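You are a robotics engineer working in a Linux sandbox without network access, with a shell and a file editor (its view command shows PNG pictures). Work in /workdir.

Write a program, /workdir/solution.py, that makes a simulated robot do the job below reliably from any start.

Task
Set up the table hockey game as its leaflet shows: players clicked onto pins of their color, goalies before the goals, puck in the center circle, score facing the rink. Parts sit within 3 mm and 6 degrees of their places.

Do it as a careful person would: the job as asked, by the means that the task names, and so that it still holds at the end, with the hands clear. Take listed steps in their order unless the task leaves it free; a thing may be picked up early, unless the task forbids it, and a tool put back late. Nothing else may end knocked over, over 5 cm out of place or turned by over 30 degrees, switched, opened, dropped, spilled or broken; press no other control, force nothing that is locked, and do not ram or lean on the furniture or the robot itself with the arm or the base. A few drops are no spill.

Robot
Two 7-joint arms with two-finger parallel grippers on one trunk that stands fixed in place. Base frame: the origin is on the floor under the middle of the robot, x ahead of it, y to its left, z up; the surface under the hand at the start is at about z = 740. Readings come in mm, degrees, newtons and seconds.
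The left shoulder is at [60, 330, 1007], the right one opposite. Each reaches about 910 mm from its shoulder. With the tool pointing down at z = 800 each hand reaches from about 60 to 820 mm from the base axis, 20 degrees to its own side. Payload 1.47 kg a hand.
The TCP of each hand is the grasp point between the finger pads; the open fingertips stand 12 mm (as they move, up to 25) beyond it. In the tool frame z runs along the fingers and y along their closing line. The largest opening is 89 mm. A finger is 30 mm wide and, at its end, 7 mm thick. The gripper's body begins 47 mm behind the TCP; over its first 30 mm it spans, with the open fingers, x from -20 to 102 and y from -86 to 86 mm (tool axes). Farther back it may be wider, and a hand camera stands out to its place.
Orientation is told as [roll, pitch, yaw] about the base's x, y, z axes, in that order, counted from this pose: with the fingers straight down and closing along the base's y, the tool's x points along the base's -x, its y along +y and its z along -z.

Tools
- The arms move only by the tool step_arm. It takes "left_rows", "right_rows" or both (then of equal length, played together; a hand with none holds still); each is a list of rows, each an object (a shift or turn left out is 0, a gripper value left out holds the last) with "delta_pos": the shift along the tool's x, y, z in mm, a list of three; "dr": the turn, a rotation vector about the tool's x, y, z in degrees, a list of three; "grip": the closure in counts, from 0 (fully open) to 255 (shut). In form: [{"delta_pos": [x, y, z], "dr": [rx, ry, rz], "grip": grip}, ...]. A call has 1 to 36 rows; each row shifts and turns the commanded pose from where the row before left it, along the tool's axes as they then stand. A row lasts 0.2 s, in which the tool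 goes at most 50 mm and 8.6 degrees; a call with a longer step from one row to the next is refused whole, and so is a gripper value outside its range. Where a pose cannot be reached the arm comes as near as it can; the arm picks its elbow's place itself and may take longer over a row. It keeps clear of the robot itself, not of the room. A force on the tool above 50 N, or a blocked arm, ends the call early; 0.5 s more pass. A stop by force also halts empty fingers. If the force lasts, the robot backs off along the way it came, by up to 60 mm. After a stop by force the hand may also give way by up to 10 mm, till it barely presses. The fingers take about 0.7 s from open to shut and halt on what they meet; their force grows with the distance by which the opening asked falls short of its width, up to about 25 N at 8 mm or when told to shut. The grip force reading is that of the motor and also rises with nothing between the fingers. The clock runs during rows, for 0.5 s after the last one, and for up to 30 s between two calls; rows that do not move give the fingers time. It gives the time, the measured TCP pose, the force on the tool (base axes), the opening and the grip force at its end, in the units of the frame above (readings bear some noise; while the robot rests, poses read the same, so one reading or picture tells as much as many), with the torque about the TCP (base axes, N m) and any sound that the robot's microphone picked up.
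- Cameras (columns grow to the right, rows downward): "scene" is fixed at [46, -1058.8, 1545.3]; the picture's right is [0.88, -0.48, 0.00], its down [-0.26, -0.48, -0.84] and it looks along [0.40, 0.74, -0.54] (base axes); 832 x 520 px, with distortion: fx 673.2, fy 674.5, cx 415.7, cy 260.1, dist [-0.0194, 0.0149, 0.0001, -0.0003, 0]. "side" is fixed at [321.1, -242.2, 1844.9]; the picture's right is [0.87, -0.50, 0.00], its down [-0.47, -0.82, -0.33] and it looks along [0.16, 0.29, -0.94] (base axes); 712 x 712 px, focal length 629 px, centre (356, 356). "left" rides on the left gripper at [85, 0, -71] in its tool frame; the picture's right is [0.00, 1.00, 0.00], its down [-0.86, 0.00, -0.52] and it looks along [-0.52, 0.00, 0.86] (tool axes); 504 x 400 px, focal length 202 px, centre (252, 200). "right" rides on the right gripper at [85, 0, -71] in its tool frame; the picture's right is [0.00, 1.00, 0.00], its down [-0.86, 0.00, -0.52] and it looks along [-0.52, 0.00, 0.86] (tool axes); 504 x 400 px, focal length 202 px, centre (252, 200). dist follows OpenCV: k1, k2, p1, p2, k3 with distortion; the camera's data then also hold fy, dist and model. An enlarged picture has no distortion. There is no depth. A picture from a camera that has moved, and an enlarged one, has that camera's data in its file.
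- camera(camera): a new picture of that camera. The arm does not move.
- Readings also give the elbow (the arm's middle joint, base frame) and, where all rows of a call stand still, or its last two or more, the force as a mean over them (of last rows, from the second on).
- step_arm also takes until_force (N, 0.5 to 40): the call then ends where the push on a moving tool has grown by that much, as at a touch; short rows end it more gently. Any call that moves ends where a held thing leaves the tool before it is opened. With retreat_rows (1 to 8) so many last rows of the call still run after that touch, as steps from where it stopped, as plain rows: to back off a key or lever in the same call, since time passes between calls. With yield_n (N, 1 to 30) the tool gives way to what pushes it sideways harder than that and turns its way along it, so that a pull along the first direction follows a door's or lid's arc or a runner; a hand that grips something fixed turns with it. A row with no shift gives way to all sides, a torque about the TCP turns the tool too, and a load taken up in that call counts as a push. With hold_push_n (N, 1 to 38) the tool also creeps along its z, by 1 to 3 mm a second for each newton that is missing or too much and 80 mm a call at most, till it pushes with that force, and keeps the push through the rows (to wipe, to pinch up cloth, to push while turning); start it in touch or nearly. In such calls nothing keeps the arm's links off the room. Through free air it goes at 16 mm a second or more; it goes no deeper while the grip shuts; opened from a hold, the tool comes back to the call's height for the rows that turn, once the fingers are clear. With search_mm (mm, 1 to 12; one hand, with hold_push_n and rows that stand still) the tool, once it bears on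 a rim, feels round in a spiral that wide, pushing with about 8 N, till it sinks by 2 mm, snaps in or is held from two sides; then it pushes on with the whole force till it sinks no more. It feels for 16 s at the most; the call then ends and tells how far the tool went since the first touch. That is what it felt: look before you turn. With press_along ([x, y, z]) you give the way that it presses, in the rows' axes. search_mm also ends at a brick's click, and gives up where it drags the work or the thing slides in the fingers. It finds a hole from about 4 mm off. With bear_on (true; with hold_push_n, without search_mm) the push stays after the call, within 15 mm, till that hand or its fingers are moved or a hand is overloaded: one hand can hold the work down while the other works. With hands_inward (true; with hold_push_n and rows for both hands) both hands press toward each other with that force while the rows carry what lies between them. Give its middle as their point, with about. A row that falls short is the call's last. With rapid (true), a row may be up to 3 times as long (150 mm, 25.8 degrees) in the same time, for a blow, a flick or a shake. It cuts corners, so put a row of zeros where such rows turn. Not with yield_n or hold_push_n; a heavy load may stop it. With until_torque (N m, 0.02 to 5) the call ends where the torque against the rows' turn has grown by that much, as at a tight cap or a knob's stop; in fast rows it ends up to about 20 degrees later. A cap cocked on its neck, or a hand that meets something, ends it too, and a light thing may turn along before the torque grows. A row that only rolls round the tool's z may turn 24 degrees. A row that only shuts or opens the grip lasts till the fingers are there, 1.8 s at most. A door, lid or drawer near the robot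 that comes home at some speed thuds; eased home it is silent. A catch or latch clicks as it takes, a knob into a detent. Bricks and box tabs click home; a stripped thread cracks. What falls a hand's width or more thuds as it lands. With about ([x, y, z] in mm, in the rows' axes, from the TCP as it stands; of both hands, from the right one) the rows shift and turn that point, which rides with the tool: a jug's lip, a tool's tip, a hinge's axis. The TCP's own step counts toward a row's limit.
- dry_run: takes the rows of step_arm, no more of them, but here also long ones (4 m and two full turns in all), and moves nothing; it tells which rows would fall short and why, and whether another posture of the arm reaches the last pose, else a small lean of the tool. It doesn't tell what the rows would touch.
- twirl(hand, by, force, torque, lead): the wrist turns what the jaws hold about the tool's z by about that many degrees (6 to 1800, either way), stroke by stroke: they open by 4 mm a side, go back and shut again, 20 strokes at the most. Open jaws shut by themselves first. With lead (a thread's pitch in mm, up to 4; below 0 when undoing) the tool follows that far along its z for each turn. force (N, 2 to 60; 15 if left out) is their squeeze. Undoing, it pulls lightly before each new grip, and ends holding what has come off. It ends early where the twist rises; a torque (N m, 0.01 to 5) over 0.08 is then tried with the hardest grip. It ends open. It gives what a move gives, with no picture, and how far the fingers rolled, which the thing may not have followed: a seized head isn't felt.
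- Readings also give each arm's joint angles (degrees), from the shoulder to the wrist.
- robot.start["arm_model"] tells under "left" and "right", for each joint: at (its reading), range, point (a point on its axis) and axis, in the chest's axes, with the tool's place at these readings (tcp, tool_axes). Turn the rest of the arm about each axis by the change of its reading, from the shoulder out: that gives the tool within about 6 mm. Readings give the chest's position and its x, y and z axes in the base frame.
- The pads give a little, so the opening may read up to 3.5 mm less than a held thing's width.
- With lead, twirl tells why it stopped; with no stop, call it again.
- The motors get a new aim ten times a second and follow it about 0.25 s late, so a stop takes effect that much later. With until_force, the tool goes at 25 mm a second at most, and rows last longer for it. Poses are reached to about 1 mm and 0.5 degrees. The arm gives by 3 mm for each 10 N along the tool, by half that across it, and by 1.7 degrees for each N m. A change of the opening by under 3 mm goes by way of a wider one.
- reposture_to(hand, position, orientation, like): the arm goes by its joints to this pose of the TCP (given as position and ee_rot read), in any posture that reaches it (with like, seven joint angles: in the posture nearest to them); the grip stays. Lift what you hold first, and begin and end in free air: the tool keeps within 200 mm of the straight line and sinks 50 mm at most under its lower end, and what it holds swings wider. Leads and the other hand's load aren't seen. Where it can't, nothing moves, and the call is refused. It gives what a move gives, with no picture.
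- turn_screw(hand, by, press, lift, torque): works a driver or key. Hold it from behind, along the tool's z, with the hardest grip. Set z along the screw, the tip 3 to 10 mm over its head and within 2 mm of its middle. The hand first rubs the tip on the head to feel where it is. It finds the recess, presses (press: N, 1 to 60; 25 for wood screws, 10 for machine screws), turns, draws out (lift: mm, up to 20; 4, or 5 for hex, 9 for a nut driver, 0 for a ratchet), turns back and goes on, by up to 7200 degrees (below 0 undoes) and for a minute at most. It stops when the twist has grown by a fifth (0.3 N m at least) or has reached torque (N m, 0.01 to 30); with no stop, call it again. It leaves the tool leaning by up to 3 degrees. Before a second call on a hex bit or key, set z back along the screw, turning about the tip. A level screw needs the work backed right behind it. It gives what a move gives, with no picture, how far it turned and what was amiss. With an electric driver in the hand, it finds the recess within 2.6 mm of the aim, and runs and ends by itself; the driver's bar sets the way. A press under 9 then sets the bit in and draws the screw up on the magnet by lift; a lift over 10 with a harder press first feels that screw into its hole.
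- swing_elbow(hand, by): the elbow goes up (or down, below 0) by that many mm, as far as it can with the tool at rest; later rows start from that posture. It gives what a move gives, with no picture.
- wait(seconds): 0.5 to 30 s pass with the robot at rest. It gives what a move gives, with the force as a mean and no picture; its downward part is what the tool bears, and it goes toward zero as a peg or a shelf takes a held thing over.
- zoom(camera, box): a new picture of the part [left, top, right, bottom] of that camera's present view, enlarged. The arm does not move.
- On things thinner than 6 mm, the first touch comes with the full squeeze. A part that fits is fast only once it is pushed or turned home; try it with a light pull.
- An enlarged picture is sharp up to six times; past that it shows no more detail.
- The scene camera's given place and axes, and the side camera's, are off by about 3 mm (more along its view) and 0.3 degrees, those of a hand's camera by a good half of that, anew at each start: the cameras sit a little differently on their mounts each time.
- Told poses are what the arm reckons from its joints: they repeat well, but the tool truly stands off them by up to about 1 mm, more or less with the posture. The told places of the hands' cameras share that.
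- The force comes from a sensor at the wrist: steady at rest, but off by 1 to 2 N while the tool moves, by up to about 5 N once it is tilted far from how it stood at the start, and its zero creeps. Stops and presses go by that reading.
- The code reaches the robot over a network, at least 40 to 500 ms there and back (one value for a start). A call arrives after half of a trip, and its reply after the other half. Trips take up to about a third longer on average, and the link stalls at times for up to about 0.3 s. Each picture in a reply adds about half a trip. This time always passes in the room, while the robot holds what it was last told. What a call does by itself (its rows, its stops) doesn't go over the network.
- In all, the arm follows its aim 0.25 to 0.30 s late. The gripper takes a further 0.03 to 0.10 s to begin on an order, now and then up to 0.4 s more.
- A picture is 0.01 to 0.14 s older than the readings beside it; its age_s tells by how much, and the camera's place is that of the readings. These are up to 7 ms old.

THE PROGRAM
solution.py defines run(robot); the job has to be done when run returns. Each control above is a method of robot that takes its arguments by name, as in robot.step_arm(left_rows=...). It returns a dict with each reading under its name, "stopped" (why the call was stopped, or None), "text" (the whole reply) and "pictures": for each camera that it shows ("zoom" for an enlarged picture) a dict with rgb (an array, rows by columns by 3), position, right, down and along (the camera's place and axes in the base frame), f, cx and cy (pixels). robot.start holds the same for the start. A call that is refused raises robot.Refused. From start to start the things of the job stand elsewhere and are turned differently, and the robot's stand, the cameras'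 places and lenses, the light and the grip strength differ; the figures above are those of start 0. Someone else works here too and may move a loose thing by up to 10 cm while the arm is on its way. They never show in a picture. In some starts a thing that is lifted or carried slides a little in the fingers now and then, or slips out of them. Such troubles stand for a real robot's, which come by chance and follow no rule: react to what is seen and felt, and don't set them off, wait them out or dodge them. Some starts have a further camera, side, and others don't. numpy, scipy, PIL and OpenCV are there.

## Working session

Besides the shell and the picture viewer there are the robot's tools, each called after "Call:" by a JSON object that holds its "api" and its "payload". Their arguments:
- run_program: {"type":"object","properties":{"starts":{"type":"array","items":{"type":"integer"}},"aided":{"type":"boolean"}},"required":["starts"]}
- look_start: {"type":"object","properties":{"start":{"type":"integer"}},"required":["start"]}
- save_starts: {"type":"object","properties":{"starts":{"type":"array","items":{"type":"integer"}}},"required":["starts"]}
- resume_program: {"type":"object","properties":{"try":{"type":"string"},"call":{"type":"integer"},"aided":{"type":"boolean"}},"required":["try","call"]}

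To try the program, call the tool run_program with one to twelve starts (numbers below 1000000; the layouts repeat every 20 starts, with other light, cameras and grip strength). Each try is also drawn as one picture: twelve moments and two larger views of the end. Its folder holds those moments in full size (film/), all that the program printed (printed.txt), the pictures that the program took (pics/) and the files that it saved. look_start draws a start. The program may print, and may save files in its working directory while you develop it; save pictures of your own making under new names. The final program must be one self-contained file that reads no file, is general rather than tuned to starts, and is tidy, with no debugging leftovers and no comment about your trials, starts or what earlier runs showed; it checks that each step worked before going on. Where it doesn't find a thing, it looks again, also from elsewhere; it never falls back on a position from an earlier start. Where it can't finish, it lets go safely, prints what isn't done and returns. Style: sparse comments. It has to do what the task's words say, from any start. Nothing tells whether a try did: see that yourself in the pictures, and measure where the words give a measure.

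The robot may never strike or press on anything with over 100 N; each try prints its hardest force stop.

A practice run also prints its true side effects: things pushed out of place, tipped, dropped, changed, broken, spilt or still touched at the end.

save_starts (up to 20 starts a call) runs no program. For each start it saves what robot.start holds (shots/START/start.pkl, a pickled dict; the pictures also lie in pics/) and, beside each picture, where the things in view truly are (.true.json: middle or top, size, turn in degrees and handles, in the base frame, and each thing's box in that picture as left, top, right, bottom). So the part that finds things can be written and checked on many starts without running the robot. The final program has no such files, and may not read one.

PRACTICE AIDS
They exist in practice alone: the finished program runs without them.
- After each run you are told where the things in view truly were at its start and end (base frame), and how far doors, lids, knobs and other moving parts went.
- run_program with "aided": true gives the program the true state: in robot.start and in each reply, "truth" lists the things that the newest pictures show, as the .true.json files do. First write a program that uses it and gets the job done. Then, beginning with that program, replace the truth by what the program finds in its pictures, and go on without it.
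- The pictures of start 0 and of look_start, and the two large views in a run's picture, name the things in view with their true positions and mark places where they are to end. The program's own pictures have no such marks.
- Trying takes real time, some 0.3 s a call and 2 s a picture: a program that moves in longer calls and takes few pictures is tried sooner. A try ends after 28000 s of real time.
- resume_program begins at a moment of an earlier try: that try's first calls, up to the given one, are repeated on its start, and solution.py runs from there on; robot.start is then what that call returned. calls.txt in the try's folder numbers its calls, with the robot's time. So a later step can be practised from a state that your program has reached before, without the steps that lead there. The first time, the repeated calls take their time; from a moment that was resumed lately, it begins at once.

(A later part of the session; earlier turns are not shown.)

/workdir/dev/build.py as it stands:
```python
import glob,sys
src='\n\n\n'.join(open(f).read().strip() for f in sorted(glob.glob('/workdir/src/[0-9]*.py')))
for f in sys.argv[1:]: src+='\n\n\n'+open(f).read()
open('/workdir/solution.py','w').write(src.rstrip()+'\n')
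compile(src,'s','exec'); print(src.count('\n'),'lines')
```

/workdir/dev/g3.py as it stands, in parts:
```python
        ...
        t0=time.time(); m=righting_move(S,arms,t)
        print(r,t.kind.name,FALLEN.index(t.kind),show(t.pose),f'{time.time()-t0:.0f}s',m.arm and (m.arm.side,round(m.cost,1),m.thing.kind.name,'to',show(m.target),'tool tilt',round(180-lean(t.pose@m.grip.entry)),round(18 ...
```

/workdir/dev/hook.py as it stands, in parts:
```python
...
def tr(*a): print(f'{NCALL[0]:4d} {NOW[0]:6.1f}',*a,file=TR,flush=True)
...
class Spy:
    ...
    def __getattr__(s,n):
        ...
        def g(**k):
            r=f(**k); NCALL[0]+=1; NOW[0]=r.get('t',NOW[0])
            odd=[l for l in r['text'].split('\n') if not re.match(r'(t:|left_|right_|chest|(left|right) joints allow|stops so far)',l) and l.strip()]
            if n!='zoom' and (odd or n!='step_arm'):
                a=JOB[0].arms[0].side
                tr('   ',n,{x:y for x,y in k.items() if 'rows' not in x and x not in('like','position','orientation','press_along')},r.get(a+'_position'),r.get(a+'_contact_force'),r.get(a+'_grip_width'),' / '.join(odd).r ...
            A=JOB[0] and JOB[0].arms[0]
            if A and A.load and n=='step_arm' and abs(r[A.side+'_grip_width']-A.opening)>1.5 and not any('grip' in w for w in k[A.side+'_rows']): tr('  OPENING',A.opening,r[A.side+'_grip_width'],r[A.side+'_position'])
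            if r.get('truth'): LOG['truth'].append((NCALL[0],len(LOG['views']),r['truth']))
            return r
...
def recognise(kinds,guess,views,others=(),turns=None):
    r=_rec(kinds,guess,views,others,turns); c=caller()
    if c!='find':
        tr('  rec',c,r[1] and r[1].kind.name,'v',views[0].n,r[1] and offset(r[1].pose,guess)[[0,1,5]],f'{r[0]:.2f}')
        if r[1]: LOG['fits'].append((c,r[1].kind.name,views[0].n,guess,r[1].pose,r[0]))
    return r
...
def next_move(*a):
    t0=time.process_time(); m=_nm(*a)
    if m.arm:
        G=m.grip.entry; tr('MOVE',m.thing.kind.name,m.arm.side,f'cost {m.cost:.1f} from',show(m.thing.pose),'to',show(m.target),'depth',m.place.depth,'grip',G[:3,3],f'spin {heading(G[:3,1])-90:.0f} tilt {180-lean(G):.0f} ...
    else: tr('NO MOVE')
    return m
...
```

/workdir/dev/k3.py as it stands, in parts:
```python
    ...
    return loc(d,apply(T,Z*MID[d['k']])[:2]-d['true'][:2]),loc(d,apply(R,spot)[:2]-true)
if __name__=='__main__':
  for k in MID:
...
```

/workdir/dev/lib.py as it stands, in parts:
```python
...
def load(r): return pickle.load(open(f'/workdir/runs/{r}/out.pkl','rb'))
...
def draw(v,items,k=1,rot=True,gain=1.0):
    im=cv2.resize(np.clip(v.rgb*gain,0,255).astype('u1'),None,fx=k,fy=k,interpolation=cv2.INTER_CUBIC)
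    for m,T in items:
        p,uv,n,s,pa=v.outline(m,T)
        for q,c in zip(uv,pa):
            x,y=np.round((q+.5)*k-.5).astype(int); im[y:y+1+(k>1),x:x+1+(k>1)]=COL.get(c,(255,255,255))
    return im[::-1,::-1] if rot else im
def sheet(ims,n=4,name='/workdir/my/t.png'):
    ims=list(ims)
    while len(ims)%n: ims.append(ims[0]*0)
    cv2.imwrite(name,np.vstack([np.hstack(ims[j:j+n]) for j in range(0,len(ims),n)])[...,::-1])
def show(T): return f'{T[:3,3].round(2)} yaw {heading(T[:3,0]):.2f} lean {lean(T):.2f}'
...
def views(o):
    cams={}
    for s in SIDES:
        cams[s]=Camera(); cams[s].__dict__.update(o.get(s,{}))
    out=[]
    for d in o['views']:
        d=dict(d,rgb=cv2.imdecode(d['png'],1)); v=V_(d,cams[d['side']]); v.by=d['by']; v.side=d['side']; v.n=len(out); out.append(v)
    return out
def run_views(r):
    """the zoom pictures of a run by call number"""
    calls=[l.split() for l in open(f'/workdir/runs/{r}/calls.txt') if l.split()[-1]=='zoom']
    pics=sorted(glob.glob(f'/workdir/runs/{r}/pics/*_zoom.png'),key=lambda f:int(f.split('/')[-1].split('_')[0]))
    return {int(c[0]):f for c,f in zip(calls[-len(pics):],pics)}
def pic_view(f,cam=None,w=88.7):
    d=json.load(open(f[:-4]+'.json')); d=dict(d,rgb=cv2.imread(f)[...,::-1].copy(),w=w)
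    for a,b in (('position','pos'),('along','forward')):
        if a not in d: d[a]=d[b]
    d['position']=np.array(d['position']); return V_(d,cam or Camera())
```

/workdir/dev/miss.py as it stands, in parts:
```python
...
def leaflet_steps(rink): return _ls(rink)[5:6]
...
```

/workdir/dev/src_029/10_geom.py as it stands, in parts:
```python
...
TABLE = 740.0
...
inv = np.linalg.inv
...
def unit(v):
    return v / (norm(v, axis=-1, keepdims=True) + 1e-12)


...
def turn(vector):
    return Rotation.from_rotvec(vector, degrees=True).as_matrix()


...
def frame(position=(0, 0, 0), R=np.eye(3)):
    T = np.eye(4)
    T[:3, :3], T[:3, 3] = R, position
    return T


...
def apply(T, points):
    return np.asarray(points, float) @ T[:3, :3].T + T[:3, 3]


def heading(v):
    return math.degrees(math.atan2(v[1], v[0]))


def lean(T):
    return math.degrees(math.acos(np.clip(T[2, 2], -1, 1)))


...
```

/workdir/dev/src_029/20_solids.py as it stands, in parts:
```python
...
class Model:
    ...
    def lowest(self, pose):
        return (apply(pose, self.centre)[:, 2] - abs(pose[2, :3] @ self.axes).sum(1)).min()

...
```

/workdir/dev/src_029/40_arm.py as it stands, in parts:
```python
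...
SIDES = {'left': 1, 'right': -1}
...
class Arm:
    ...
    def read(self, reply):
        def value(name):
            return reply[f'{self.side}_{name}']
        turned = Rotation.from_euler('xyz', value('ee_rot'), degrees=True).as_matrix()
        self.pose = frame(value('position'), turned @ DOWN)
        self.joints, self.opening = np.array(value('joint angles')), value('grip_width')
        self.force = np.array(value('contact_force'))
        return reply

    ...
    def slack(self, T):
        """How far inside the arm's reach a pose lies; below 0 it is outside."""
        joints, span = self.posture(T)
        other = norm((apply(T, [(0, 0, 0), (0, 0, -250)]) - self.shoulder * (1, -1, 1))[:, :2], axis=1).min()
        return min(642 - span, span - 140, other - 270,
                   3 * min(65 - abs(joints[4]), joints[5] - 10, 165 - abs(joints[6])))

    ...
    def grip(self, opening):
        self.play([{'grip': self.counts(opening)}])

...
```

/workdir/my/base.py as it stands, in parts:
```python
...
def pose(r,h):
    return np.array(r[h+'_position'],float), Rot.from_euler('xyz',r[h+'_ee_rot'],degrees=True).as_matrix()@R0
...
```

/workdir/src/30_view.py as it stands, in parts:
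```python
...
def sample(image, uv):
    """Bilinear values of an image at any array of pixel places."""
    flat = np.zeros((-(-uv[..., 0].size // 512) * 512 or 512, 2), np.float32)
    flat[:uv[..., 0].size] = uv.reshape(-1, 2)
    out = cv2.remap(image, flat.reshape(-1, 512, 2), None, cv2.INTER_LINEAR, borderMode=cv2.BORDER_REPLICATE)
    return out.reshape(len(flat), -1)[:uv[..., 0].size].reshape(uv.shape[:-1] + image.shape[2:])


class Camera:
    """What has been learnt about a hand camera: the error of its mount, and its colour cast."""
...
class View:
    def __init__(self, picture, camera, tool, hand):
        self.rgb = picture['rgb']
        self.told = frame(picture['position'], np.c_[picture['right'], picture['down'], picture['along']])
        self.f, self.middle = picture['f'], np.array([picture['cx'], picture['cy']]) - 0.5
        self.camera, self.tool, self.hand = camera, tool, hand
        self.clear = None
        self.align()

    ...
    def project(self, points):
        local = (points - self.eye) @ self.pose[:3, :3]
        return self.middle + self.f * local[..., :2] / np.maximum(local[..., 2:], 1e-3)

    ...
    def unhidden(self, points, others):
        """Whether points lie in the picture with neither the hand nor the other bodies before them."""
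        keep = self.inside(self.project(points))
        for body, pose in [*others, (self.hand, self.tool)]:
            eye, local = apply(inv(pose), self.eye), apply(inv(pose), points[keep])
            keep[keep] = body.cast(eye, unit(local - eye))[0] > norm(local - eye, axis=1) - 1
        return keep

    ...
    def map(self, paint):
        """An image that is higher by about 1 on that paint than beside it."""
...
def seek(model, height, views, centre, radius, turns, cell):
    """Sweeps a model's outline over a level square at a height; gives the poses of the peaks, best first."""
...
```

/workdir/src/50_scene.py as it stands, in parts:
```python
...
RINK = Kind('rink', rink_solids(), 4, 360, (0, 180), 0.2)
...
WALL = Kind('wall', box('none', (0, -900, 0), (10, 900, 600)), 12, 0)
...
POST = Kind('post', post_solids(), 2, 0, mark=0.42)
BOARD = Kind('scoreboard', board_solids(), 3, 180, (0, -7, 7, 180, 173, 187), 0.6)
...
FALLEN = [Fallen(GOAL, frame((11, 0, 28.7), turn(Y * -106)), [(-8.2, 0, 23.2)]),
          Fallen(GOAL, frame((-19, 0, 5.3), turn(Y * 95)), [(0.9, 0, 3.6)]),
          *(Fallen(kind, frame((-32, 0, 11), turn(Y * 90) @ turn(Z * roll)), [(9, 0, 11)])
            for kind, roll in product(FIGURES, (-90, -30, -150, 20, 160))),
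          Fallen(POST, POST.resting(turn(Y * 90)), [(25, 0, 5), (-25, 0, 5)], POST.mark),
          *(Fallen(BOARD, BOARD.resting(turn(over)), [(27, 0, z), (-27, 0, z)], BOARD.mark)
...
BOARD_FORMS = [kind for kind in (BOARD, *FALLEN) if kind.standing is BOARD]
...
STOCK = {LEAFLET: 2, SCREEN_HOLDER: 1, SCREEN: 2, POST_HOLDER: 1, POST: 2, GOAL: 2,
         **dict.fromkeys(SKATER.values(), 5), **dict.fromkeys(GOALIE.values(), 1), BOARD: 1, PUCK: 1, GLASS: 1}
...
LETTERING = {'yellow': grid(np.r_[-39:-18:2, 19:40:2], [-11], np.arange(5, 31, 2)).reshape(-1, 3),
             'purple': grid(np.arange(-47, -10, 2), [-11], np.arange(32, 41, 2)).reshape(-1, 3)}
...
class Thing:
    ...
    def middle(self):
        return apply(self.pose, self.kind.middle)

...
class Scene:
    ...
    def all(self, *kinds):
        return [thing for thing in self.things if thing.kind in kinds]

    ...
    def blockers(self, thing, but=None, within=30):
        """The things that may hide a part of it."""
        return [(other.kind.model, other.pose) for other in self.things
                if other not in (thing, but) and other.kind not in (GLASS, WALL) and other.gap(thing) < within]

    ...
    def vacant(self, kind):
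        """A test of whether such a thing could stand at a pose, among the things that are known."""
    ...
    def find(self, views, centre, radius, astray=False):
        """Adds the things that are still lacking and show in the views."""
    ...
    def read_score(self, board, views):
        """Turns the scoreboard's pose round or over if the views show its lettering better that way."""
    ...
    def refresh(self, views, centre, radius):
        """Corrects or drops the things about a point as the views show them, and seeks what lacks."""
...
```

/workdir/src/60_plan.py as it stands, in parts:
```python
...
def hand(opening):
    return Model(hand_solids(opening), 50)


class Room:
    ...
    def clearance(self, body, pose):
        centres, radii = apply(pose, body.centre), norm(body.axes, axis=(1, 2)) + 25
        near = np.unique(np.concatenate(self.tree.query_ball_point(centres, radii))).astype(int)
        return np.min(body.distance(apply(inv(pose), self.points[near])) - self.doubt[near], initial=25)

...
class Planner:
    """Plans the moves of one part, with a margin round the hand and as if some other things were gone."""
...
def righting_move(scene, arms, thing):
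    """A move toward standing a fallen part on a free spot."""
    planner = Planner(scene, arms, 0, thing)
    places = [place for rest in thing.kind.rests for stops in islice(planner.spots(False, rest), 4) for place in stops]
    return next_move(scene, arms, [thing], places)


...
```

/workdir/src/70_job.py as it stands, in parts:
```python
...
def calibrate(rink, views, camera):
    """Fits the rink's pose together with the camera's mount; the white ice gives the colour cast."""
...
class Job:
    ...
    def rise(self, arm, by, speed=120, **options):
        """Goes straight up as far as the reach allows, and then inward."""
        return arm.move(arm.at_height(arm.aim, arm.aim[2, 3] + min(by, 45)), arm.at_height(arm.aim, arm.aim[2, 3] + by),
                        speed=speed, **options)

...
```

Call:
{"api": "run_program", "payload": {"starts": [117,60,70,76], "aided": true}}

```text
start 117: the program ran to its end; ended at 374 s after 190 calls; force stops 0; side effects: none; picture: runs/035_start117/film.png
truly, at the start (base frame, mm): toy goal middle [328.0, 375.0, 759.0], turned -75.0 degrees; end screen middle [631.0, 300.0, 778.0], turned -90.0 degrees; scoreboard post middle [593.0, -369.0, 795.0], turned -91.0 degrees; toy goal middle [720.0, -300.0, 759.0], turned 14.0 degrees; end screen middle [581.0, 300.0, 778.0], turned -90.0 degrees; scoreboard post middle [595.0, -313.0, 795.0], turned -91.0 degrees; toy scoreboard middle [500.0, -409.0, 763.0], turned 80.0 degrees; toy puck middle [719.0, 297.0, 745.0], turned 48.0 degrees; purple toy goalie middle [286.0, 161.0, 772.0], turned -158.0 degrees; purple toy skater middle [328.0, 247.0, 772.0], turned -127.0 degrees; purple toy skater middle [517.0, 309.0, 772.0], turned 42.0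 degrees; purple toy skater middle [428.0, 372.0, 772.0], turned 128.0 degrees; purple toy skater middle [435.0, 295.0, 772.0], turned 164.0 degrees; purple toy skater middle [390.0, 242.0, 772.0], turned -33.0 degrees; orange toy goalie middle [743.0, -372.0, 772.0], turned -98.0 degrees; orange toy skater middle [308.0, -218.0, 772.0], turned -53.0 degrees
truly, at the end (base frame, mm): toy goal middle [328.0, 375.0, 759.0], turned -75.0 degrees; end screen middle [631.0, 300.0, 778.0], turned -90.0 degrees; scoreboard post middle [586.0, 20.0, 810.0], turned 90.0 degrees; toy goal middle [720.0, -300.0, 759.0], turned 14.0 degrees; end screen middle [581.0, 300.0, 778.0], turned -90.0 degrees; scoreboard post middle [587.0, -60.0, 810.0], turned 90.0 degrees; toy scoreboard middle [500.0, -409.0, 763.0], turned 80.0 degrees; toy puck middle [719.0, 297.0, 745.0], turned 48.0 degrees; purple toy goalie middle [286.0, 161.0, 772.0], turned -158.0 degrees; purple toy skater middle [328.0, 247.0, 772.0], turned -127.0 degrees; purple toy skater middle [517.0, 309.0, 772.0], turned 42.0 degrees; purple toy skater middle [428.0, 372.0, 772.0], turned 128.0 degrees; purple toy skater middle [435.0, 295.0, 772.0], turned 164.0 degrees; purple toy skater middle [390.0, 242.0, 772.0], turned -33.0 degrees; orange toy goalie middle [743.0, -372.0, 772.0], turned -98.0 degrees; orange toy skater middle [308.0, -218.0, 772.0], turned -53.0 degrees
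The game is set up.

start 60: the program ran to its end; ended at 318 s after 194 calls; force stops 0; side effects: none; picture: runs/035_start60/film.png
truly, at the start (base frame, mm): toy goal middle [736.0, 111.0, 759.0], turned 0.0 degrees; end screen middle [759.0, 397.0, 778.0], turned -91.0 degrees; scoreboard post middle [716.0, -378.0, 795.0], turned -105.0 degrees; toy goal middle [790.0, -249.0, 759.0], turned -77.0 degrees; end screen middle [709.0, 398.0, 778.0], turned -91.0 degrees; scoreboard post middle [730.0, -324.0, 795.0], turned -105.0 degrees; toy scoreboard middle [557.0, -328.0, 763.0], turned 1.0 degrees; toy puck middle [506.0, 320.0, 745.0], turned 175.0 degrees; purple toy goalie middle [444.0, 345.0, 772.0], turned 48.0 degrees; purple toy skater middle [388.0, 254.0, 772.0], turned -99.0 degrees; purple toy skater middle [462.0, 413.0, 772.0], turned 41.0 degrees; purple toy skater middle [521.0, 434.0, 772.0], turned -60.0 degrees; purple toy skater middle [382.0, 203.0, 772.0], turned -98.0 degrees; purple toy skater middle [657.0, 347.0, 772.0], turned -170.0 degrees; orange toy goalie middle [731.0, -60.0, 772.0], turned -65.0 degrees; orange toy skater middle [391.0, -98.0, 772.0], turned -116.0 degrees
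truly, at the end (base frame, mm): toy goal middle [736.0, 111.0, 759.0], turned 0.0 degrees; end screen middle [759.0, 397.0, 778.0], turned -91.0 degrees; scoreboard post middle [687.0, -10.0, 810.0], turned 0.0 degrees; toy goal middle [790.0, -249.0, 759.0], turned -77.0 degrees; end screen middle [709.0, 398.0, 778.0], turned -91.0 degrees; scoreboard post middle [686.0, 70.0, 810.0], turned -29.0 degrees; toy scoreboard middle [557.0, -328.0, 763.0], turned 1.0 degrees; toy puck middle [506.0, 320.0, 745.0], turned 175.0 degrees; purple toy goalie middle [444.0, 345.0, 772.0], turned 48.0 degrees; purple toy skater middle [388.0, 254.0, 772.0], turned -99.0 degrees; purple toy skater middle [462.0, 413.0, 772.0], turned 41.0 degrees; purple toy skater middle [521.0, 434.0, 772.0], turned -60.0 degrees; purple toy skater middle [382.0, 203.0, 772.0], turned -98.0 degrees; purple toy skater middle [657.0, 347.0, 772.0], turned -170.0 degrees; orange toy goalie middle [731.0, -60.0, 772.0], turned -65.0 degrees; orange toy skater middle [391.0, -98.0, 772.0], turned -116.0 degrees
The game is set up.

start 70: the program ran to its end; ended at 325 s after 190 calls; force stops 0; side effects: none; picture: runs/035_start70/film.png
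truly, at the start (base frame, mm): toy goal middle [593.0, 303.0, 759.0], turned -91.0 degrees; end screen middle [774.0, 194.0, 778.0], turned -87.0 degrees; scoreboard post middle [802.0, -390.0, 795.0], turned -92.0 degrees; toy goal middle [636.0, -384.0, 759.0], turned 175.0 degrees; end screen middle [724.0, 191.0, 778.0], turned -87.0 degrees; scoreboard post middle [804.0, -334.0, 795.0], turned -92.0 degrees; toy scoreboard middle [685.0, -433.0, 763.0], turned -90.0 degrees; toy puck middle [426.0, 321.0, 745.0], turned -78.0 degrees; purple toy goalie middle [440.0, -84.0, 772.0], turned -147.0 degrees; purple toy skater middle [434.0, 43.0, 772.0], turned -177.0 degrees; purple toy skater middle [565.0, 221.0, 772.0], turned 1.0 degrees; purple toy skater middle [618.0, 245.0, 772.0], turned -106.0 degrees; purple toy skater middle [460.0, 249.0, 772.0], turned 4.0 degrees; purple toy skater middle [549.0, 160.0, 772.0], turned 84.0 degrees; orange toy goalie middle [527.0, -530.0, 772.0], turned -100.0 degrees; orange toy skater middle [500.0, -462.0, 772.0], turned -47.0 degrees
truly, at the end (base frame, mm): toy goal middle [593.0, 303.0, 759.0], turned -91.0 degrees; end screen middle [774.0, 194.0, 778.0], turned -87.0 degrees; scoreboard post middle [736.0, -80.0, 810.0], turned -89.0 degrees; toy goal middle [636.0, -384.0, 759.0], turned 175.0 degrees; end screen middle [724.0, 191.0, 778.0], turned -87.0 degrees; scoreboard post middle [737.0, -160.0, 810.0], turned -116.0 degrees; toy scoreboard middle [685.0, -433.0, 763.0], turned -90.0 degrees; toy puck middle [426.0, 321.0, 745.0], turned -78.0 degrees; purple toy goalie middle [440.0, -84.0, 772.0], turned -147.0 degrees; purple toy skater middle [434.0, 43.0, 772.0], turned -177.0 degrees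; purple toy skater middle [565.0, 221.0, 772.0], turned 1.0 degrees; purple toy skater middle [618.0, 245.0, 772.0], turned -106.0 degrees; purple toy skater middle [460.0, 249.0, 772.0], turned 4.0 degrees; purple toy skater middle [549.0, 160.0, 772.0], turned 84.0 degrees; orange toy goalie middle [527.0, -530.0, 772.0], turned -100.0 degrees; orange toy skater middle [500.0, -462.0, 772.0], turned -47.0 degrees
The game is set up.

start 76: the program ran to its end; ended at 359 s after 192 calls; force stops 0; side effects: none; picture: runs/035_start76/film.png
truly, at the start (base frame, mm): toy goal middle [434.0, 270.0, 759.0], turned 166.0 degrees; end screen middle [565.0, 197.0, 778.0], turned -100.0 degrees; scoreboard post middle [673.0, -413.0, 795.0], turned -63.0 degrees; toy goal middle [477.0, -403.0, 759.0], turned -41.0 degrees; end screen middle [516.0, 205.0, 778.0], turned -100.0 degrees; scoreboard post middle [648.0, -363.0, 795.0], turned -63.0 degrees; toy scoreboard middle [558.0, -443.0, 763.0], turned -103.0 degrees; toy puck middle [253.0, 122.0, 745.0], turned 105.0 degrees; purple toy goalie middle [294.0, 56.0, 772.0], turned -25.0 degrees; purple toy skater middle [296.0, -32.0, 772.0], turned -130.0 degrees; purple toy skater middle [286.0, 233.0, 772.0], turned -28.0 degrees; purple toy skater middle [421.0, 174.0, 772.0], turned 164.0 degrees; purple toy skater middle [344.0, 132.0, 772.0], turned -125.0 degrees; purple toy skater middle [573.0, 314.0, 772.0], turned -31.0 degrees; orange toy goalie middle [619.0, -548.0, 772.0], turned -75.0 degrees; orange toy skater middle [267.0, -159.0, 772.0], turned 174.0 degrees
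truly, at the end (base frame, mm): toy goal middle [434.0, 270.0, 759.0], turned 166.0 degrees; end screen middle [565.0, 197.0, 778.0], turned -100.0 degrees; scoreboard post middle [587.0, -80.0, 810.0], turned 90.0 degrees; toy goal middle [477.0, -403.0, 759.0], turned -41.0 degrees; end screen middle [516.0, 205.0, 778.0], turned -100.0 degrees; scoreboard post middle [586.0, -160.0, 810.0], turned 90.0 degrees; toy scoreboard middle [558.0, -443.0, 763.0], turned -103.0 degrees; toy puck middle [253.0, 122.0, 745.0], turned 105.0 degrees; purple toy goalie middle [294.0, 56.0, 772.0], turned -25.0 degrees; purple toy skater middle [296.0, -32.0, 772.0], turned -130.0 degrees; purple toy skater middle [286.0, 233.0, 772.0], turned -28.0 degrees; purple toy skater middle [421.0, 174.0, 772.0], turned 164.0 degrees; purple toy skater middle [344.0, 132.0, 772.0], turned -125.0 degrees; purple toy skater middle [573.0, 314.0, 772.0], turned -31.0 degrees; orange toy goalie middle [619.0, -548.0, 772.0], turned -75.0 degrees; orange toy skater middle [267.0, -159.0, 772.0], turned 174.0 degrees
The game is set up.
```

```bash
cd /workdir; for s in 117 60 70 76; do echo == $s; grep -E "probe|seat|SETBACK" runs/035_start$s/trace.txt | cut -c12-100 | paste - - - | sed 's/  */ /g'; done; cat > dev/n5.py <<'EOF'
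exec(open('/workdir/dev/lib.py').read())
ims=[]
for r in sys.argv[1:]:
    o=load(r); V=views(o); row=[]
    for held,T,hole,ks in o['feet'][:6]:
        for k in ks:
            v=V[k]; uv=v.project(hole); x,y=int(503-uv[0])*2,int(399-uv[1])*2
            pad=lambda im:cv2.copyMakeBorder(np.ascontiguousarray(im),300,300,300,300,0)[y+300-110:y+300+70,x+300-55:x+300+55]
            row.append(pad(draw(v,[(POST.model,v.tool@T)],2,gain=1.3)))
    ims+=row+[row[0]*0]*(12-len(row))
sheet(ims,12)
EOF
export OMP_NUM_THREADS=1 OPENBLAS_NUM_THREADS=1; python3 dev/n5.py 035_start117 035_start60 035_start70 035_start76
```

```text
== 117
 probe tipped [-1.4 0. -0. 0. -1. 0. ]	 probe (0, 0) lean in hand 1.0 tool 1.0	 seat True [ 0.5 0. -0.1] 9.6
 probe tipped [-0.9 0. -0. -0. -0.6 -0. ]	 probe (4, 0) lean in hand 0.6 tool 0.7	 seat False [ 0.5 -4.3 24.4] 9.6
 probe tipped [-0.6 0. -0. -0. -0.4 -0. ]	 probe (0, -4) lean in hand 1.0 tool 1.0	 seat False [-3.8 -0.2 23.5] 9.6
 probe tipped [-0.3 0. -0. -0. -0.2 0. ]	 probe (0, 4) lean in hand 1.2 tool 1.3	 seat False [ 4. -0.3 24.3] 9.6
 probe tipped [-0.6 0. -0. -0. -0.4 0. ]	 probe (-3, 3) lean in hand 1.6 tool 1.6	 seat False [ 2.9 2.5 23.4] 9.6
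 probe tipped [-0.3 0. -0. -0. -0.2 0. ]	 probe (0, 0) lean in hand 1.8 tool 1.9	 seat True [ 1.4 0.4 -0.2] 9.6
== 60
 probe tipped [-1.4 0. -0.3 0. -1. 0. ]	 probe (0, 0) lean in hand 11.0 tool 11.0	 seat True [ 0.6 0.1 -0.2] 9.7
 probe tipped [-1.1 0. -0.4 -0. -0.8 0. ]	 probe (4, 0) lean in hand 20.8 tool 20.8	 seat False [ 0.1 -3.6 23. ] 9.9
 probe tipped [-0.5 0. -0.2 -0. -0.4 -0. ]	 probe (0, -4) lean in hand 21.2 tool 21.2	 seat False [-3.7 0.5 24. ] 9.9
 probe tipped [-1.1 0. -0.4 0. -0.8 0. ]	 probe (0, 4) lean in hand 22.0 tool 22.0	 seat False [ 4.1 -0.2 24. ] 9.9
 probe tipped [-1.1 0. -0.4 0. -0.8 -0. ]	 probe (-3, 3) lean in hand 22.8 tool 22.8	 seat False [ 1.9 3.1 23.8] 9.9
 probe tipped [-0.8 0. -0.3 -0. -0.6 0. ]	 probe (0, 0) lean in hand 23.4 tool 23.4	 seat True [ 0.5 0.5 -0.1] 9.9
== 70
 probe tipped [0. 0. 0. 0. 0. 0.]	 probe (0, 0) lean in hand 20.0 tool 20.0	 seat True [ 0.3 -0.2 -0.3] 9.9
 probe tipped [0.3 0. 0.1 0. 0.2 0. ]	 probe (4, 0) lean in hand 19.8 tool 19.8	 seat False [-0.5 -3.3 24.4] 9.9
 probe tipped [-0.5 0. -0.2 -0. -0.4 -0. ]	 probe (0, -4) lean in hand 20.2 tool 20.2	 seat False [-3.5 -0.1 23.9] 9.9
 probe tipped [0. 0. 0. 0. 0. 0.]	 probe (0, 4) lean in hand 20.2 tool 20.2	 seat False [ 3.9 0.2 23.3] 9.9
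 probe tipped [0. 0. 0. 0. 0. 0.]	 probe (-3, 3) lean in hand 20.2 tool 20.2	 seat False [ 3.6 2.9 23.5] 9.9
 probe tipped [0. 0. 0. 0. 0. 0.]	 probe (0, 0) lean in hand 20.2 tool 20.2	 seat True [0.5 0.4 0.6] 9.9
== 76
 probe tipped [-2.9 0. -0. -0. -2. -0. ]	 probe (0, 0) lean in hand 2.0 tool 2.0	 seat True [ 1. 0.6 -0.4] 9.5
 probe tipped [-3.1 0. -0.1 -0. -2.2 -0. ]	 probe (4, 0) lean in hand 2.2 tool 2.2	 seat False [ 0.5 -3.7 23.7] 9.5
 probe tipped [0.3 0. 0. 0. 0.2 0. ]	 probe (0, -4) lean in hand 2.0 tool 2.0	 seat False [-3.7 0.4 23.6] 9.5
 probe tipped [-1.4 0. -0.1 0. -1. -0. ]	 probe (0, 4) lean in hand 3.0 tool 3.0	 seat False [ 3.7 0.2 23.7] 9.5
 probe tipped [-0.6 0. -0. 0. -0.4 0. ]	 probe (-3, 3) lean in hand 3.4 tool 3.4	 seat False [ 3.1 2.9 23.3] 9.5
 probe tipped [-0.3 0. -0. 0. -0.2 -0. ]	 probe (0, 0) lean in hand 3.6 tool 3.6	 seat True [ 0.9 0.7 -0.1] 9.5
```

View /workdir/my/t.png

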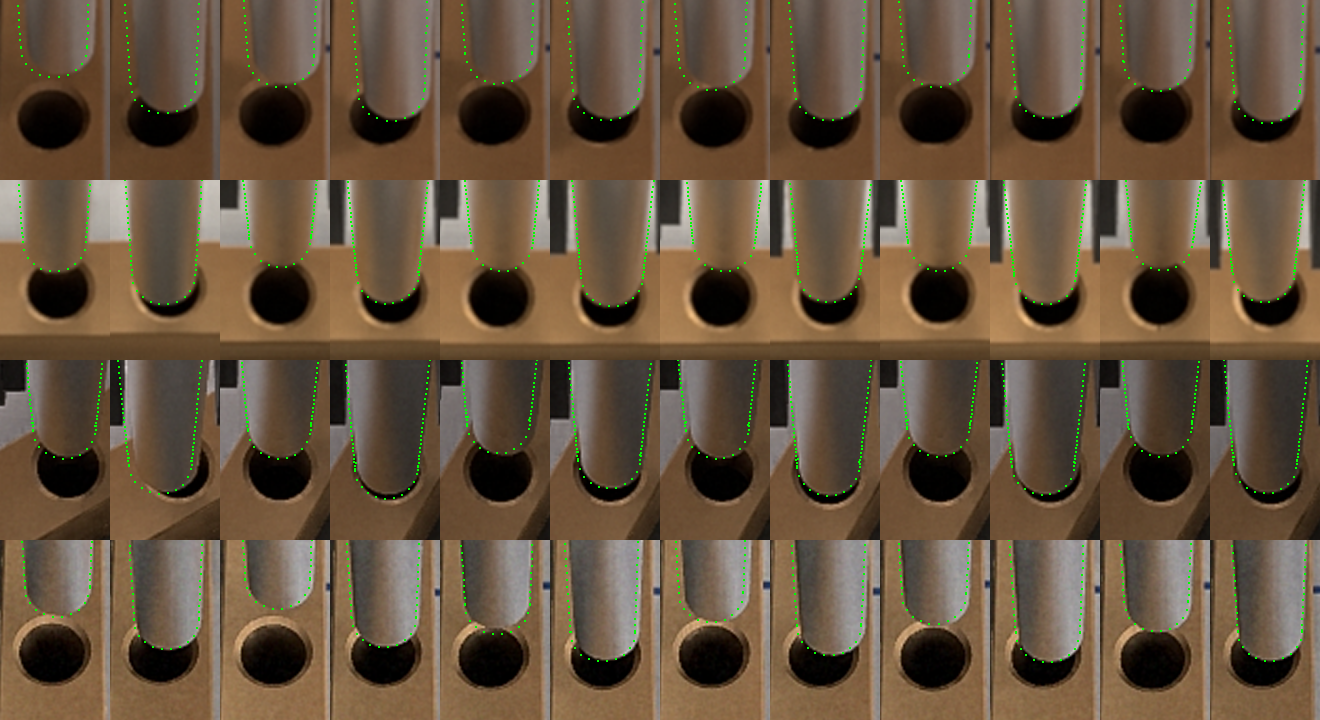

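```bash
cd /workdir; cat > dev/f1.py <<'EOF'
exec(open('/workdir/dev/lib.py').read())
def setup(r):
    fn=f'/workdir/dev/scene_{r}.pkl'; P=run_views(r); C=sorted(P)
    if not os.path.exists(fn):
        cams=[Camera(),Camera()]; V=[pic_view(P[c],cams[0]) for c in C[:2]]
        rink=recognise((RINK,),seek(RINK.model,TABLE,V,(500,0),350,360,5)[0],V)[1].pose; S=[]
        for k,cam in enumerate(cams):
            cs=C[2+22*k:24+22*k]; rink=calibrate(rink,[pic_view(P[c],cam) for c in cs[:4]],cam); S+=[pic_view(P[c],cam) for c in cs[4:]]
        sc=Scene(rink); sc.find(S,rink[:3,3],510)
        pickle.dump((rink,[c.__dict__ for c in cams],[(t.kind.name,t.pose) for t in sc.things[1:]],sc.ground),open(fn,'wb'))
    rink,cd,th,ground=pickle.load(open(fn,'rb')); cams=[Camera(),Camera()]
    for c,d in zip(cams,cd): c.__dict__.update(d)
    K={k.name:k for k in (*STOCK,WALL)}; sc=Scene(rink); sc.things+=[Thing(K[n],T) for n,T in th]; sc.ground=ground
    return P,cams,sc
def place(sc,n):
    for p in sum(leaflet_steps(sc.rink.pose),[])[:n]:
        t=next(t for t in sc.all(p.kind) if not t.place); t.pose,t.place=p.pose,p
_rec=recognise
def recognise(kinds,guess,views,others=(),turns=None):
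    r=_rec(kinds,guess,views,others,turns)
    if r[1] and VERB[0] and r[0]>.6*r[1].kind.mark and sys._getframe(1).f_code.co_name!='refresh': print('  ',sys._getframe(1).f_code.co_name,r[1].kind.name,FALLEN.index(r[1].kind) if r[1].kind in FALLEN else '',r[1].middle(),f'{heading(r[1].pose[:3,0]):.0f} {r[0]:.2f}',sc.vacant(r[1].kind)(r[1].pose))
    return r
VERB=[0]
if __name__=='__main__' and len(sys.argv)>1:
    r=sys.argv[1]; P,cams,sc=setup(r); a,b=map(int,sys.argv[2:4]); kind={'b':BOARD,'p':POST}[sys.argv[4]]; place(sc,int(sys.argv[5])); pt=np.array(eval(sys.argv[6]),float)
    sc.things.remove(next(t for t in sc.all(kind) if not t.place)); V=[pic_view(P[c],cams[int(sys.argv[7])]) for c in P if a<=c<=b]; VERB[0]=1; n=len(sc.things)
    t0=time.time(); sc.refresh(V,pt,160); print(time.time()-t0,'s',len(V))
    new=[t for t in sc.things if t.kind.standing is kind and not t.place]
    for t in new: print('FOUND',t.kind.name,t.kind in FALLEN and FALLEN.index(t.kind),t.middle(),show(t.pose))
    sheet([draw(v,[(t.kind.model,t.pose) for t in new],1,gain=1.2) for v in V[:6]],3)
EOF
export OMP_NUM_THREADS=1 OPENBLAS_NUM_THREADS=1; (python3 dev/f1.py 031_start117 419 428 p 17 "(585,19,800)" 0 > /tmp/a.txt 2>&1; cp my/t.png my/t2.png) & sleep 20; python3 dev/f1.py 031_start113 390 397 b 19 "(711,-400,800)" 0; wait; cat /tmp/a.txt; sed -n 410,440p runs/031_start117/calls.txt | tr '\n' ';'
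```

```text
   find scoreboard  [ 713.91 -435.46  763.05] 90 0.55 True
   find scoreboard  [ 725.07 -434.71  763.01] 98 0.48 True
   find scoreboard  [ 694.96 -501.5   763.04] 41 0.39 True
   find scoreboard  [ 747.4  -389.7   762.96] 179 0.45 False
   strays fallen scoreboard 23 [ 725.36 -435.81  751.06] 90 0.49 True
   strays fallen scoreboard 23 [ 707.61 -436.58  751.11] 90 0.71 True
   strays fallen scoreboard 24 [ 723.08 -436.13  751.04] -86 0.53 True
   strays fallen scoreboard 24 [ 710.18 -437.18  750.97] 90 0.79 True
   strays fallen scoreboard 24 [ 432.6  -261.45  767.05] 119 0.42 False
   strays fallen scoreboard 25 [ 716.43 -435.51  762.97] 90 0.57 True
   strays fallen scoreboard 26 [ 712.93 -484.49  800.02] 6 0.52 True
   strays fallen scoreboard 26 [ 705.25 -392.63  800.  ] -151 0.41 True
   strays fallen scoreboard 27 [ 705.02 -435.34  800.  ] -33 0.54 True
4.613351345062256 s 6
FOUND fallen scoreboard 24 [ 710.18 -437.18  750.97] [ 710.18 -437.18  739.92] yaw 90.06 lean 0.00
   strays post  [600.62 -46.07 790.  ] 0 0.28 False
   strays post  [562.32  41.   805.99] 0 0.44 True
   strays post  [534.19 -29.48 806.  ] 0 0.27 True
   strays post  [553.66 -32.23 806.  ] -0 0.46 True
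   strays post  [543.9   40.26 806.  ] -0 0.33 True
   strays post  [548.94 -11.03 806.  ] 0 0.33 True
   strays fallen post 22 [564.6    7.79 760.98] -92 0.99 True
   strays fallen post 22 [514.74  50.82 761.  ] 0 0.61 True
1.1082003116607666 s 2
FOUND post False [ 593.73 -313.73  795.05] [ 593.73 -313.73  745.05] yaw 88.38 lean 0.00
FOUND fallen post 22 [564.6    7.79 760.98] [564.6    7.79 755.98] yaw -91.56 lean 0.00
410 942.6 s step_arm;411 945.0 s step_arm;412 946.4 s step_arm;413 947.5 s step_arm;414 950.1 s step_arm;415 955.9 s step_arm;416 957.0 s step_arm;417 958.3 s step_arm;418 960.2 s step_arm;419 960.5 s zoom;420 967.8 s step_arm;421 975.0 s step_arm;422 975.4 s zoom;423 976.9 s step_arm;424 980.1 s step_arm;425 981.4 s step_arm;426 982.9 s step_arm;427 984.7 s step_arm;428 986.8 s step_arm;429 988.3 s step_arm;430 988.7 s zoom;431 989.2 s zoom;432 991.3 s step_arm;433 991.7 s zoom;434 992.3 s zoom;435 998.9 s step_arm;436 999.4 s zoom;437 999.9 s zoom;438 1006.0 s step_arm;439 1006.3 s zoom;440 1007.9 s step_arm;
```

```bash
cd /workdir; export OMP_NUM_THREADS=1 OPENBLAS_NUM_THREADS=1; python3 dev/f1.py 031_start117 430 437 p 17 "(585,19,800)" 0; cat > dev/f2.py <<'EOF'
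sys_argv=__import__('sys').argv; __import__('sys').argv=sys_argv[:1]
exec(open('/workdir/dev/f1.py').read())
P,cams,sc=setup('031_start113'); place(sc,19); sc.things.remove(sc.all(BOARD)[0]); V=[pic_view(P[c],cams[0]) for c in P if 390<=c<=397]
sc.refresh(V,np.array((711,-400,800.)),160); b=sc.all(*BOARD_FORMS)[0]; ims=[]
for v in V:
    im=np.ascontiguousarray(draw(v,[(b.kind.model,b.pose)],2,rot=False,gain=1.3))
    for paint,sp in LETTERING.items():
        for x,y in (v.project(apply(b.pose@b.kind.lying,sp))*2).astype(int):
            if 0<x<1007 and 0<y<799: im[y,x]=COL[paint]
    x,y=(v.project(b.middle())*2).astype(int)
    if 0<x<1007 and 0<y<799: ims.append(cv2.copyMakeBorder(im,200,200,200,200,0)[y:y+400,x:x+400])
sheet(ims,len(ims))
arms=[]
class R: start={f'{s}_{k}':v for s in SIDES for k,v in {'ee_rot':[0,0,0],'position':[300,0,1000],'joint angles':[0]*7,'grip_width':88,'contact_force':[0,0,0]}.items()}
arms=[Arm(R,s) for s in ('right','left')]
for i in range(4):
    t0=time.time(); m=righting_move(sc,arms,b) if b.kind in FALLEN else next_move(sc,arms,[b],leaflet_steps(sc.rink.pose)[-1])
    if not m.arm: print('no move'); break
    print(b.kind.name,m.arm.side,f'cost {m.cost:.1f}',show(m.target),'grip',m.grip.entry[:3,3],180-lean(m.grip.entry),m.grip.width,m.openings,f'{time.time()-t0:.0f}s')
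    T=m.target@b.kind.lying; b.kind=max(BOARD_FORMS,key=lambda f:f.lying[2,:3]@T[2,:3]); b.pose=T@inv(b.kind.lying); print('  ->',BOARD_FORMS.index(b.kind),show(b.pose))
    if m.place.final: break
EOF
python3 dev/f2.py
```

```text
   strays post  [406.67 -35.64 806.  ] -0 0.32 True
   strays post  [485.67 117.57 806.01] -0 0.33 True
   strays post  [438.21 -84.43 806.  ] 0 0.27 True
   strays post  [552.93  47.41 806.  ] -0 0.40 True
   strays post  [437.64  66.49 806.01] -0 0.29 True
   strays fallen post 22 [564.81   8.01 760.98] -91 0.90 True
   strays fallen post 22 [505.18  38.09 760.98] 180 0.50 True
2.424307346343994 s 6
FOUND post False [ 593.73 -313.73  795.05] [ 593.73 -313.73  745.05] yaw 88.38 lean 0.00
FOUND fallen post 22 [564.81   8.01 760.98] [564.81   8.01 755.98] yaw -91.45 lean 0.00
fallen scoreboard right cost 0.4 [ 403.5  -466.04  800.16] yaw 107.27 lean 90.00 grip [-27.    -0.    27.16] 0.0 46.0 (62, 56) 1s
  -> 4 [ 403.48 -477.09  740.16] yaw -0.09 lean 0.00
fallen scoreboard right cost 7.5 [ 294.   -152.91  763.16] yaw -72.73 lean 90.00 grip [18.33 -0.   96.93] 39.99999999999997 22.10000000000001 (38, 32) 0s
  -> 0 [ 293.86 -212.91  740.16] yaw 89.91 lean 0.00
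scoreboard right cost 0.0 [ 585.98 -169.38  844.16] yaw -90.09 lean 0.00 grip [ 0.    0.   43.96] 0.0 22.0 (38, 32) 0s
  -> 0 [ 585.98 -169.38  844.16] yaw -90.09 lean 0.00
```

View /workdir/my/t.png

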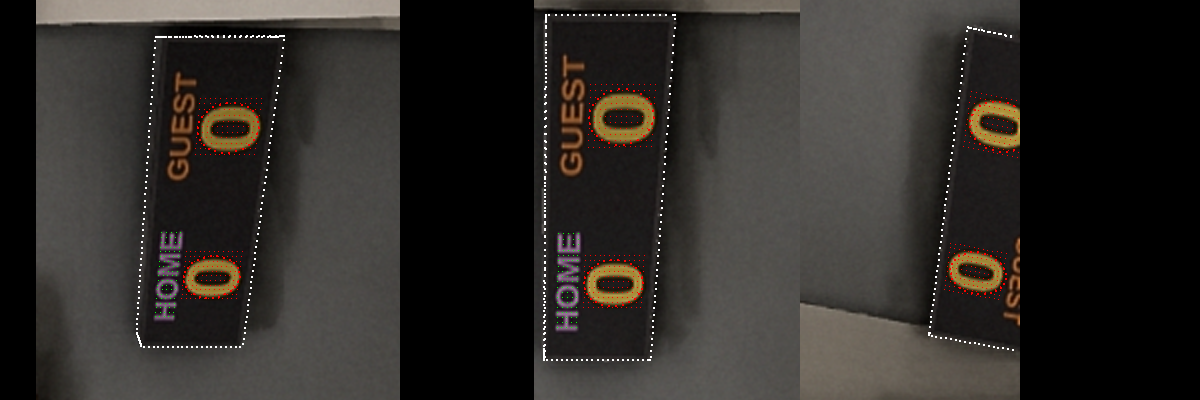

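```bash
cd /workdir; export OMP_NUM_THREADS=1 OPENBLAS_NUM_THREADS=1; cat > dev/f3.py <<'EOF'
exec(open('/workdir/dev/lib.py').read())
K={k.name:k for k in (*STOCK,WALL)}
def scores(sc,board,views):
    out=[]; others,now=sc.blockers(board,within=150),board.pose@board.kind.lying
    for axis in (0*X,X,Y,Z):
        pose=now@frame(BOARD.middle,turn(180*axis))@frame(-BOARD.middle); total=0
        for (paint,spots),view in product(LETTERING.items(),views):
            spots=apply(pose,spots); facing=unit(spots.mean(0)-view.eye)@pose[:3,1]-.15
            if facing>0 and (seen:=view.unhidden(spots,others)).any(): total+=facing*np.mean(seen*(sample(view.map(paint),view.project(spots))-.15))
        out.append(total)
    return np.array(out)
for f in sorted(glob.glob('/workdir/runs/02[4-7]_*/out.pkl'))[int(sys.argv[1])::2]:
    r=f.split('/')[-2]; o=load(r); V=views(o); line=r
    for idx in (0,-2,-1):
        if len(o['scenes'])<3 and idx: continue
        n,th=o['scenes'][idx]; sc=Scene(th[0][1]); sc.things+=[Thing(K[k],T) for k,T in th[1:] if k in K]
        W=[v for v,d in zip(V,o['views']) if d['call']<=n and 'overview' in ' '.join(v.by)]; W=W if idx==0 else W[-6:]
        if not sc.all(BOARD): continue
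        b=sc.all(BOARD)[0]; s=scores(sc,b,W); p=b.pose; sc.read_score(b,W); line+=f' | {s} {"FLIP" if b.pose is not p else ""}'
    print(line,flush=True)
EOF
python3 dev/f3.py 0 > /tmp/a.txt & python3 dev/f3.py 1 > /tmp/b.txt; wait; sort /tmp/a.txt /tmp/b.txt
```

```text
024_start27 | [ 0.1  -0.06 -0.02 -0.06]  | [ 0.41  0.   -0.03  0.  ]  | [0.32 0.   0.03 0.  ] 
024_start37 | [ 0.24 -0.05 -0.   -0.06]  | [0 0 0 0]  | [ 0.09 -0.02 -0.01 -0.02] 
024_start38 | [ 0.29 -0.05  0.   -0.05]  | [0 0 0 0]  | [ 0.   -0.11  0.   -0.11] 
024_start39 | [ 0.6   0.   -0.01  0.  ]  | [ 0.41  0.   -0.02  0.  ]  | [0.34 0.   0.03 0.  ] 
024_start41 | [0.62 0.   0.   0.  ]  | [ 0.44  0.   -0.01  0.  ]  | [0.37 0.   0.03 0.  ] 
024_start49 | [ 0.43  0.   -0.    0.  ]  | [0.39 0.   0.03 0.  ] 
024_start53 | [ 0.   -0.54  0.   -0.57]  | [ 0.4   0.   -0.01  0.  ]  | [0.35 0.   0.03 0.  ] 
024_start54 | [ 0.84  0.   -0.    0.  ]  | [ 0.41  0.   -0.01  0.  ]  | [0.38 0.   0.03 0.  ] 
024_start55 | [1.59 0.   0.08 0.  ]  | [0.3 0.  0.  0. ]  | [0 0 0 0] 
024_start56 | [ 0.74 -0.03  0.   -0.03]  | [0 0 0 0]  | [0 0 0 0] 
025_start37 | [ 0.24 -0.05 -0.   -0.06]  | [ 0.39  0.   -0.03  0.  ]  | [0.37 0.   0.03 0.  ] 
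025_start38 | [ 0.29 -0.05  0.   -0.05]  | [0 0 0 0]  | [ 0.   -0.11  0.   -0.11] 
025_start41 | [ 0.62  0.   -0.01  0.  ]  | [ 0.45  0.   -0.    0.  ]  | [0.35 0.   0.03 0.  ] 
025_start42 | [ 0.   -0.24  0.   -0.26] 
025_start43 | [ 0.84 -0.01  0.03 -0.  ] 
025_start46 | [ 0.   -0.13 -0.01 -0.15] 
025_start52 | [ 1.49  0.   -0.04  0.  ] 
025_start55 | [1.58 0.   0.08 0.  ]  | [ 0.48  0.   -0.    0.  ]  | [0.34 0.   0.03 0.  ] 
025_start56 | [ 0.74 -0.03  0.01 -0.03]  | [ 0.36  0.   -0.03  0.  ]  | [0.4  0.   0.04 0.  ] 
025_start57 | [ 0.22 -0.05 -0.   -0.06]  | [ 0.39  0.   -0.03  0.  ]  | [0.33 0.   0.02 0.  ] 
026_start60 | [ 0.19 -0.11 -0.02 -0.11]  | [0.48 0.   0.   0.  ]  | [0.79 0.   0.02 0.  ] 
026_start62 | [ 0.   -0.24  0.   -0.25]  | [ 0.42  0.   -0.01  0.  ]  | [0.38 0.   0.03 0.  ] 
026_start63 | [ 0.87 -0.    0.01 -0.  ]  | [ 0.43  0.   -0.02  0.  ]  | [0.35 0.   0.03 0.  ] 
026_start64 | [ 0.96 -0.01  0.02 -0.01]  | [0.5  0.   0.01 0.  ]  | [0.4  0.   0.04 0.  ] 
026_start65 | [ 0.   -0.13  0.   -0.13]  | [0.45 0.   0.01 0.  ]  | [0.37 0.   0.04 0.  ] 
026_start66 | [-0.   -0.13 -0.01 -0.16]  | [0.46 0.   0.01 0.  ]  | [0.44 0.   0.04 0.  ] 
026_start68 | [ 0.   -0.13 -0.   -0.14]  | [ 0.43  0.   -0.    0.  ]  | [0.38 0.   0.04 0.  ] 
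026_start70 | [ 0.54  0.   -0.01  0.  ]  | [ 0.42  0.   -0.02  0.  ]  | [0.5  0.   0.03 0.  ] 
026_start71 | [ 0.4   0.   -0.02  0.  ]  | [0.4  0.   0.03 0.  ] 
026_start72 | [1.76 0.   0.01 0.  ]  | [ 0.45  0.   -0.    0.  ]  | [0.4  0.   0.04 0.  ] 
027_start61 | [ 0.57 -0.   -0.02 -0.  ]  | [ 0.39  0.   -0.03  0.  ]  | [0.33 0.   0.02 0.  ] 
027_start67 | [ 0.14 -0.06 -0.01 -0.06]  | [ 0.43  0.   -0.    0.  ]  | [0.41 0.   0.03 0.  ] 
027_start69 | [ 0.05 -0.11 -0.01 -0.12]  | [ 0.39  0.   -0.02  0.  ]  | [0.35 0.   0.02 0.  ] 
027_start73 | [ 0.   -0.54  0.   -0.56]  | [0 0 0 0]  | [ 0.   -0.22  0.   -0.17] 
027_start74 | [0.99 0.   0.02 0.  ]  | [ 0.41  0.   -0.02  0.  ]  | [0.33 0.   0.02 0.  ] 
027_start75 | [1.48 0.   0.03 0.  ]  | [ 0.27  0.   -0.    0.  ]  | [0 0 0 0] 
027_start76 | [ 0.76 -0.03  0.02 -0.03]  | [ 0.43  0.   -0.01  0.  ]  | [0.37 0.   0.03 0.  ] 
027_start77 | [ 0.37  0.   -0.02  0.  ]  | [0.27 0.   0.03 0.  ] 
027_start78 | [ 0.31 -0.05  0.01 -0.05]  | [ 0.42  0.   -0.01  0.  ]  | [0.4  0.   0.04 0.  ] 
027_start79 | [ 0.55  0.   -0.01  0.  ]  | [0 0 0 0]  | [0 0 0 0] 
```

```bash
cd /workdir; cat > dev/drop4.py <<'EOF'
_travel=Job.travel; DROPS={POST:[14],BOARD:[48]}
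def travel(self,arm,goal,opening=None):
    k=arm.load and arm.load.kind
    if DROPS.get(k) and (k is BOARD or arm.load.pose[2,3]>TABLE+2):
        seed=int(abs(arm.load.pose[0,3]))
        tilt=DROPS[k].pop()*(-1)**seed; tr('SETBACK FORCED DROP',k.name,tilt)
        P=Planner(self.scene,self.arms,0,Thing(BOARD,arm.load.pose))
        ice=k is POST and seed%3==0
        for stops in P.spots(ice=ice):
            opts=[]
            for s in stops:
                W=frame(s.pose[:3,3]+Z*(5+10*(k is BOARD)),s.pose[:3,:3]@turn(X*tilt)); T=W@inv(arm.held)
                opts.append((min(arm.slack(T),P.room.clearance(hand(45),T),hand(45).lowest(T)-TABLE),T))
            m,T=max(opts,key=lambda o:o[0])
            if m>3: break
        _travel(self,arm,T); arm.grip(arm.opening+(14 if k is POST else 40)); self.rise(arm,70,60); arm.grip(0); return True
    return _travel(self,arm,goal,opening)
Job.travel=travel
_ls=leaflet_steps
def leaflet_steps(rink): return _ls(rink)[5:]
_rs=Scene.read_score
def read_score(self,board,views):
    p=board.pose; _rs(self,board,views); tr('  read_score',len(views),BOARD_FORMS.index(board.kind),'FLIP' if p is not board.pose else '',show(board.pose))
Scene.read_score=read_score
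EOF
sed -i "s/if c!='find':/if c!='find' and (c!='strays' or r[1] and r[0]>.8*r[1].kind.mark):/" dev/hook.py
python3 dev/build.py dev/hook.py dev/drop4.py
```

```text
1750 lines
```

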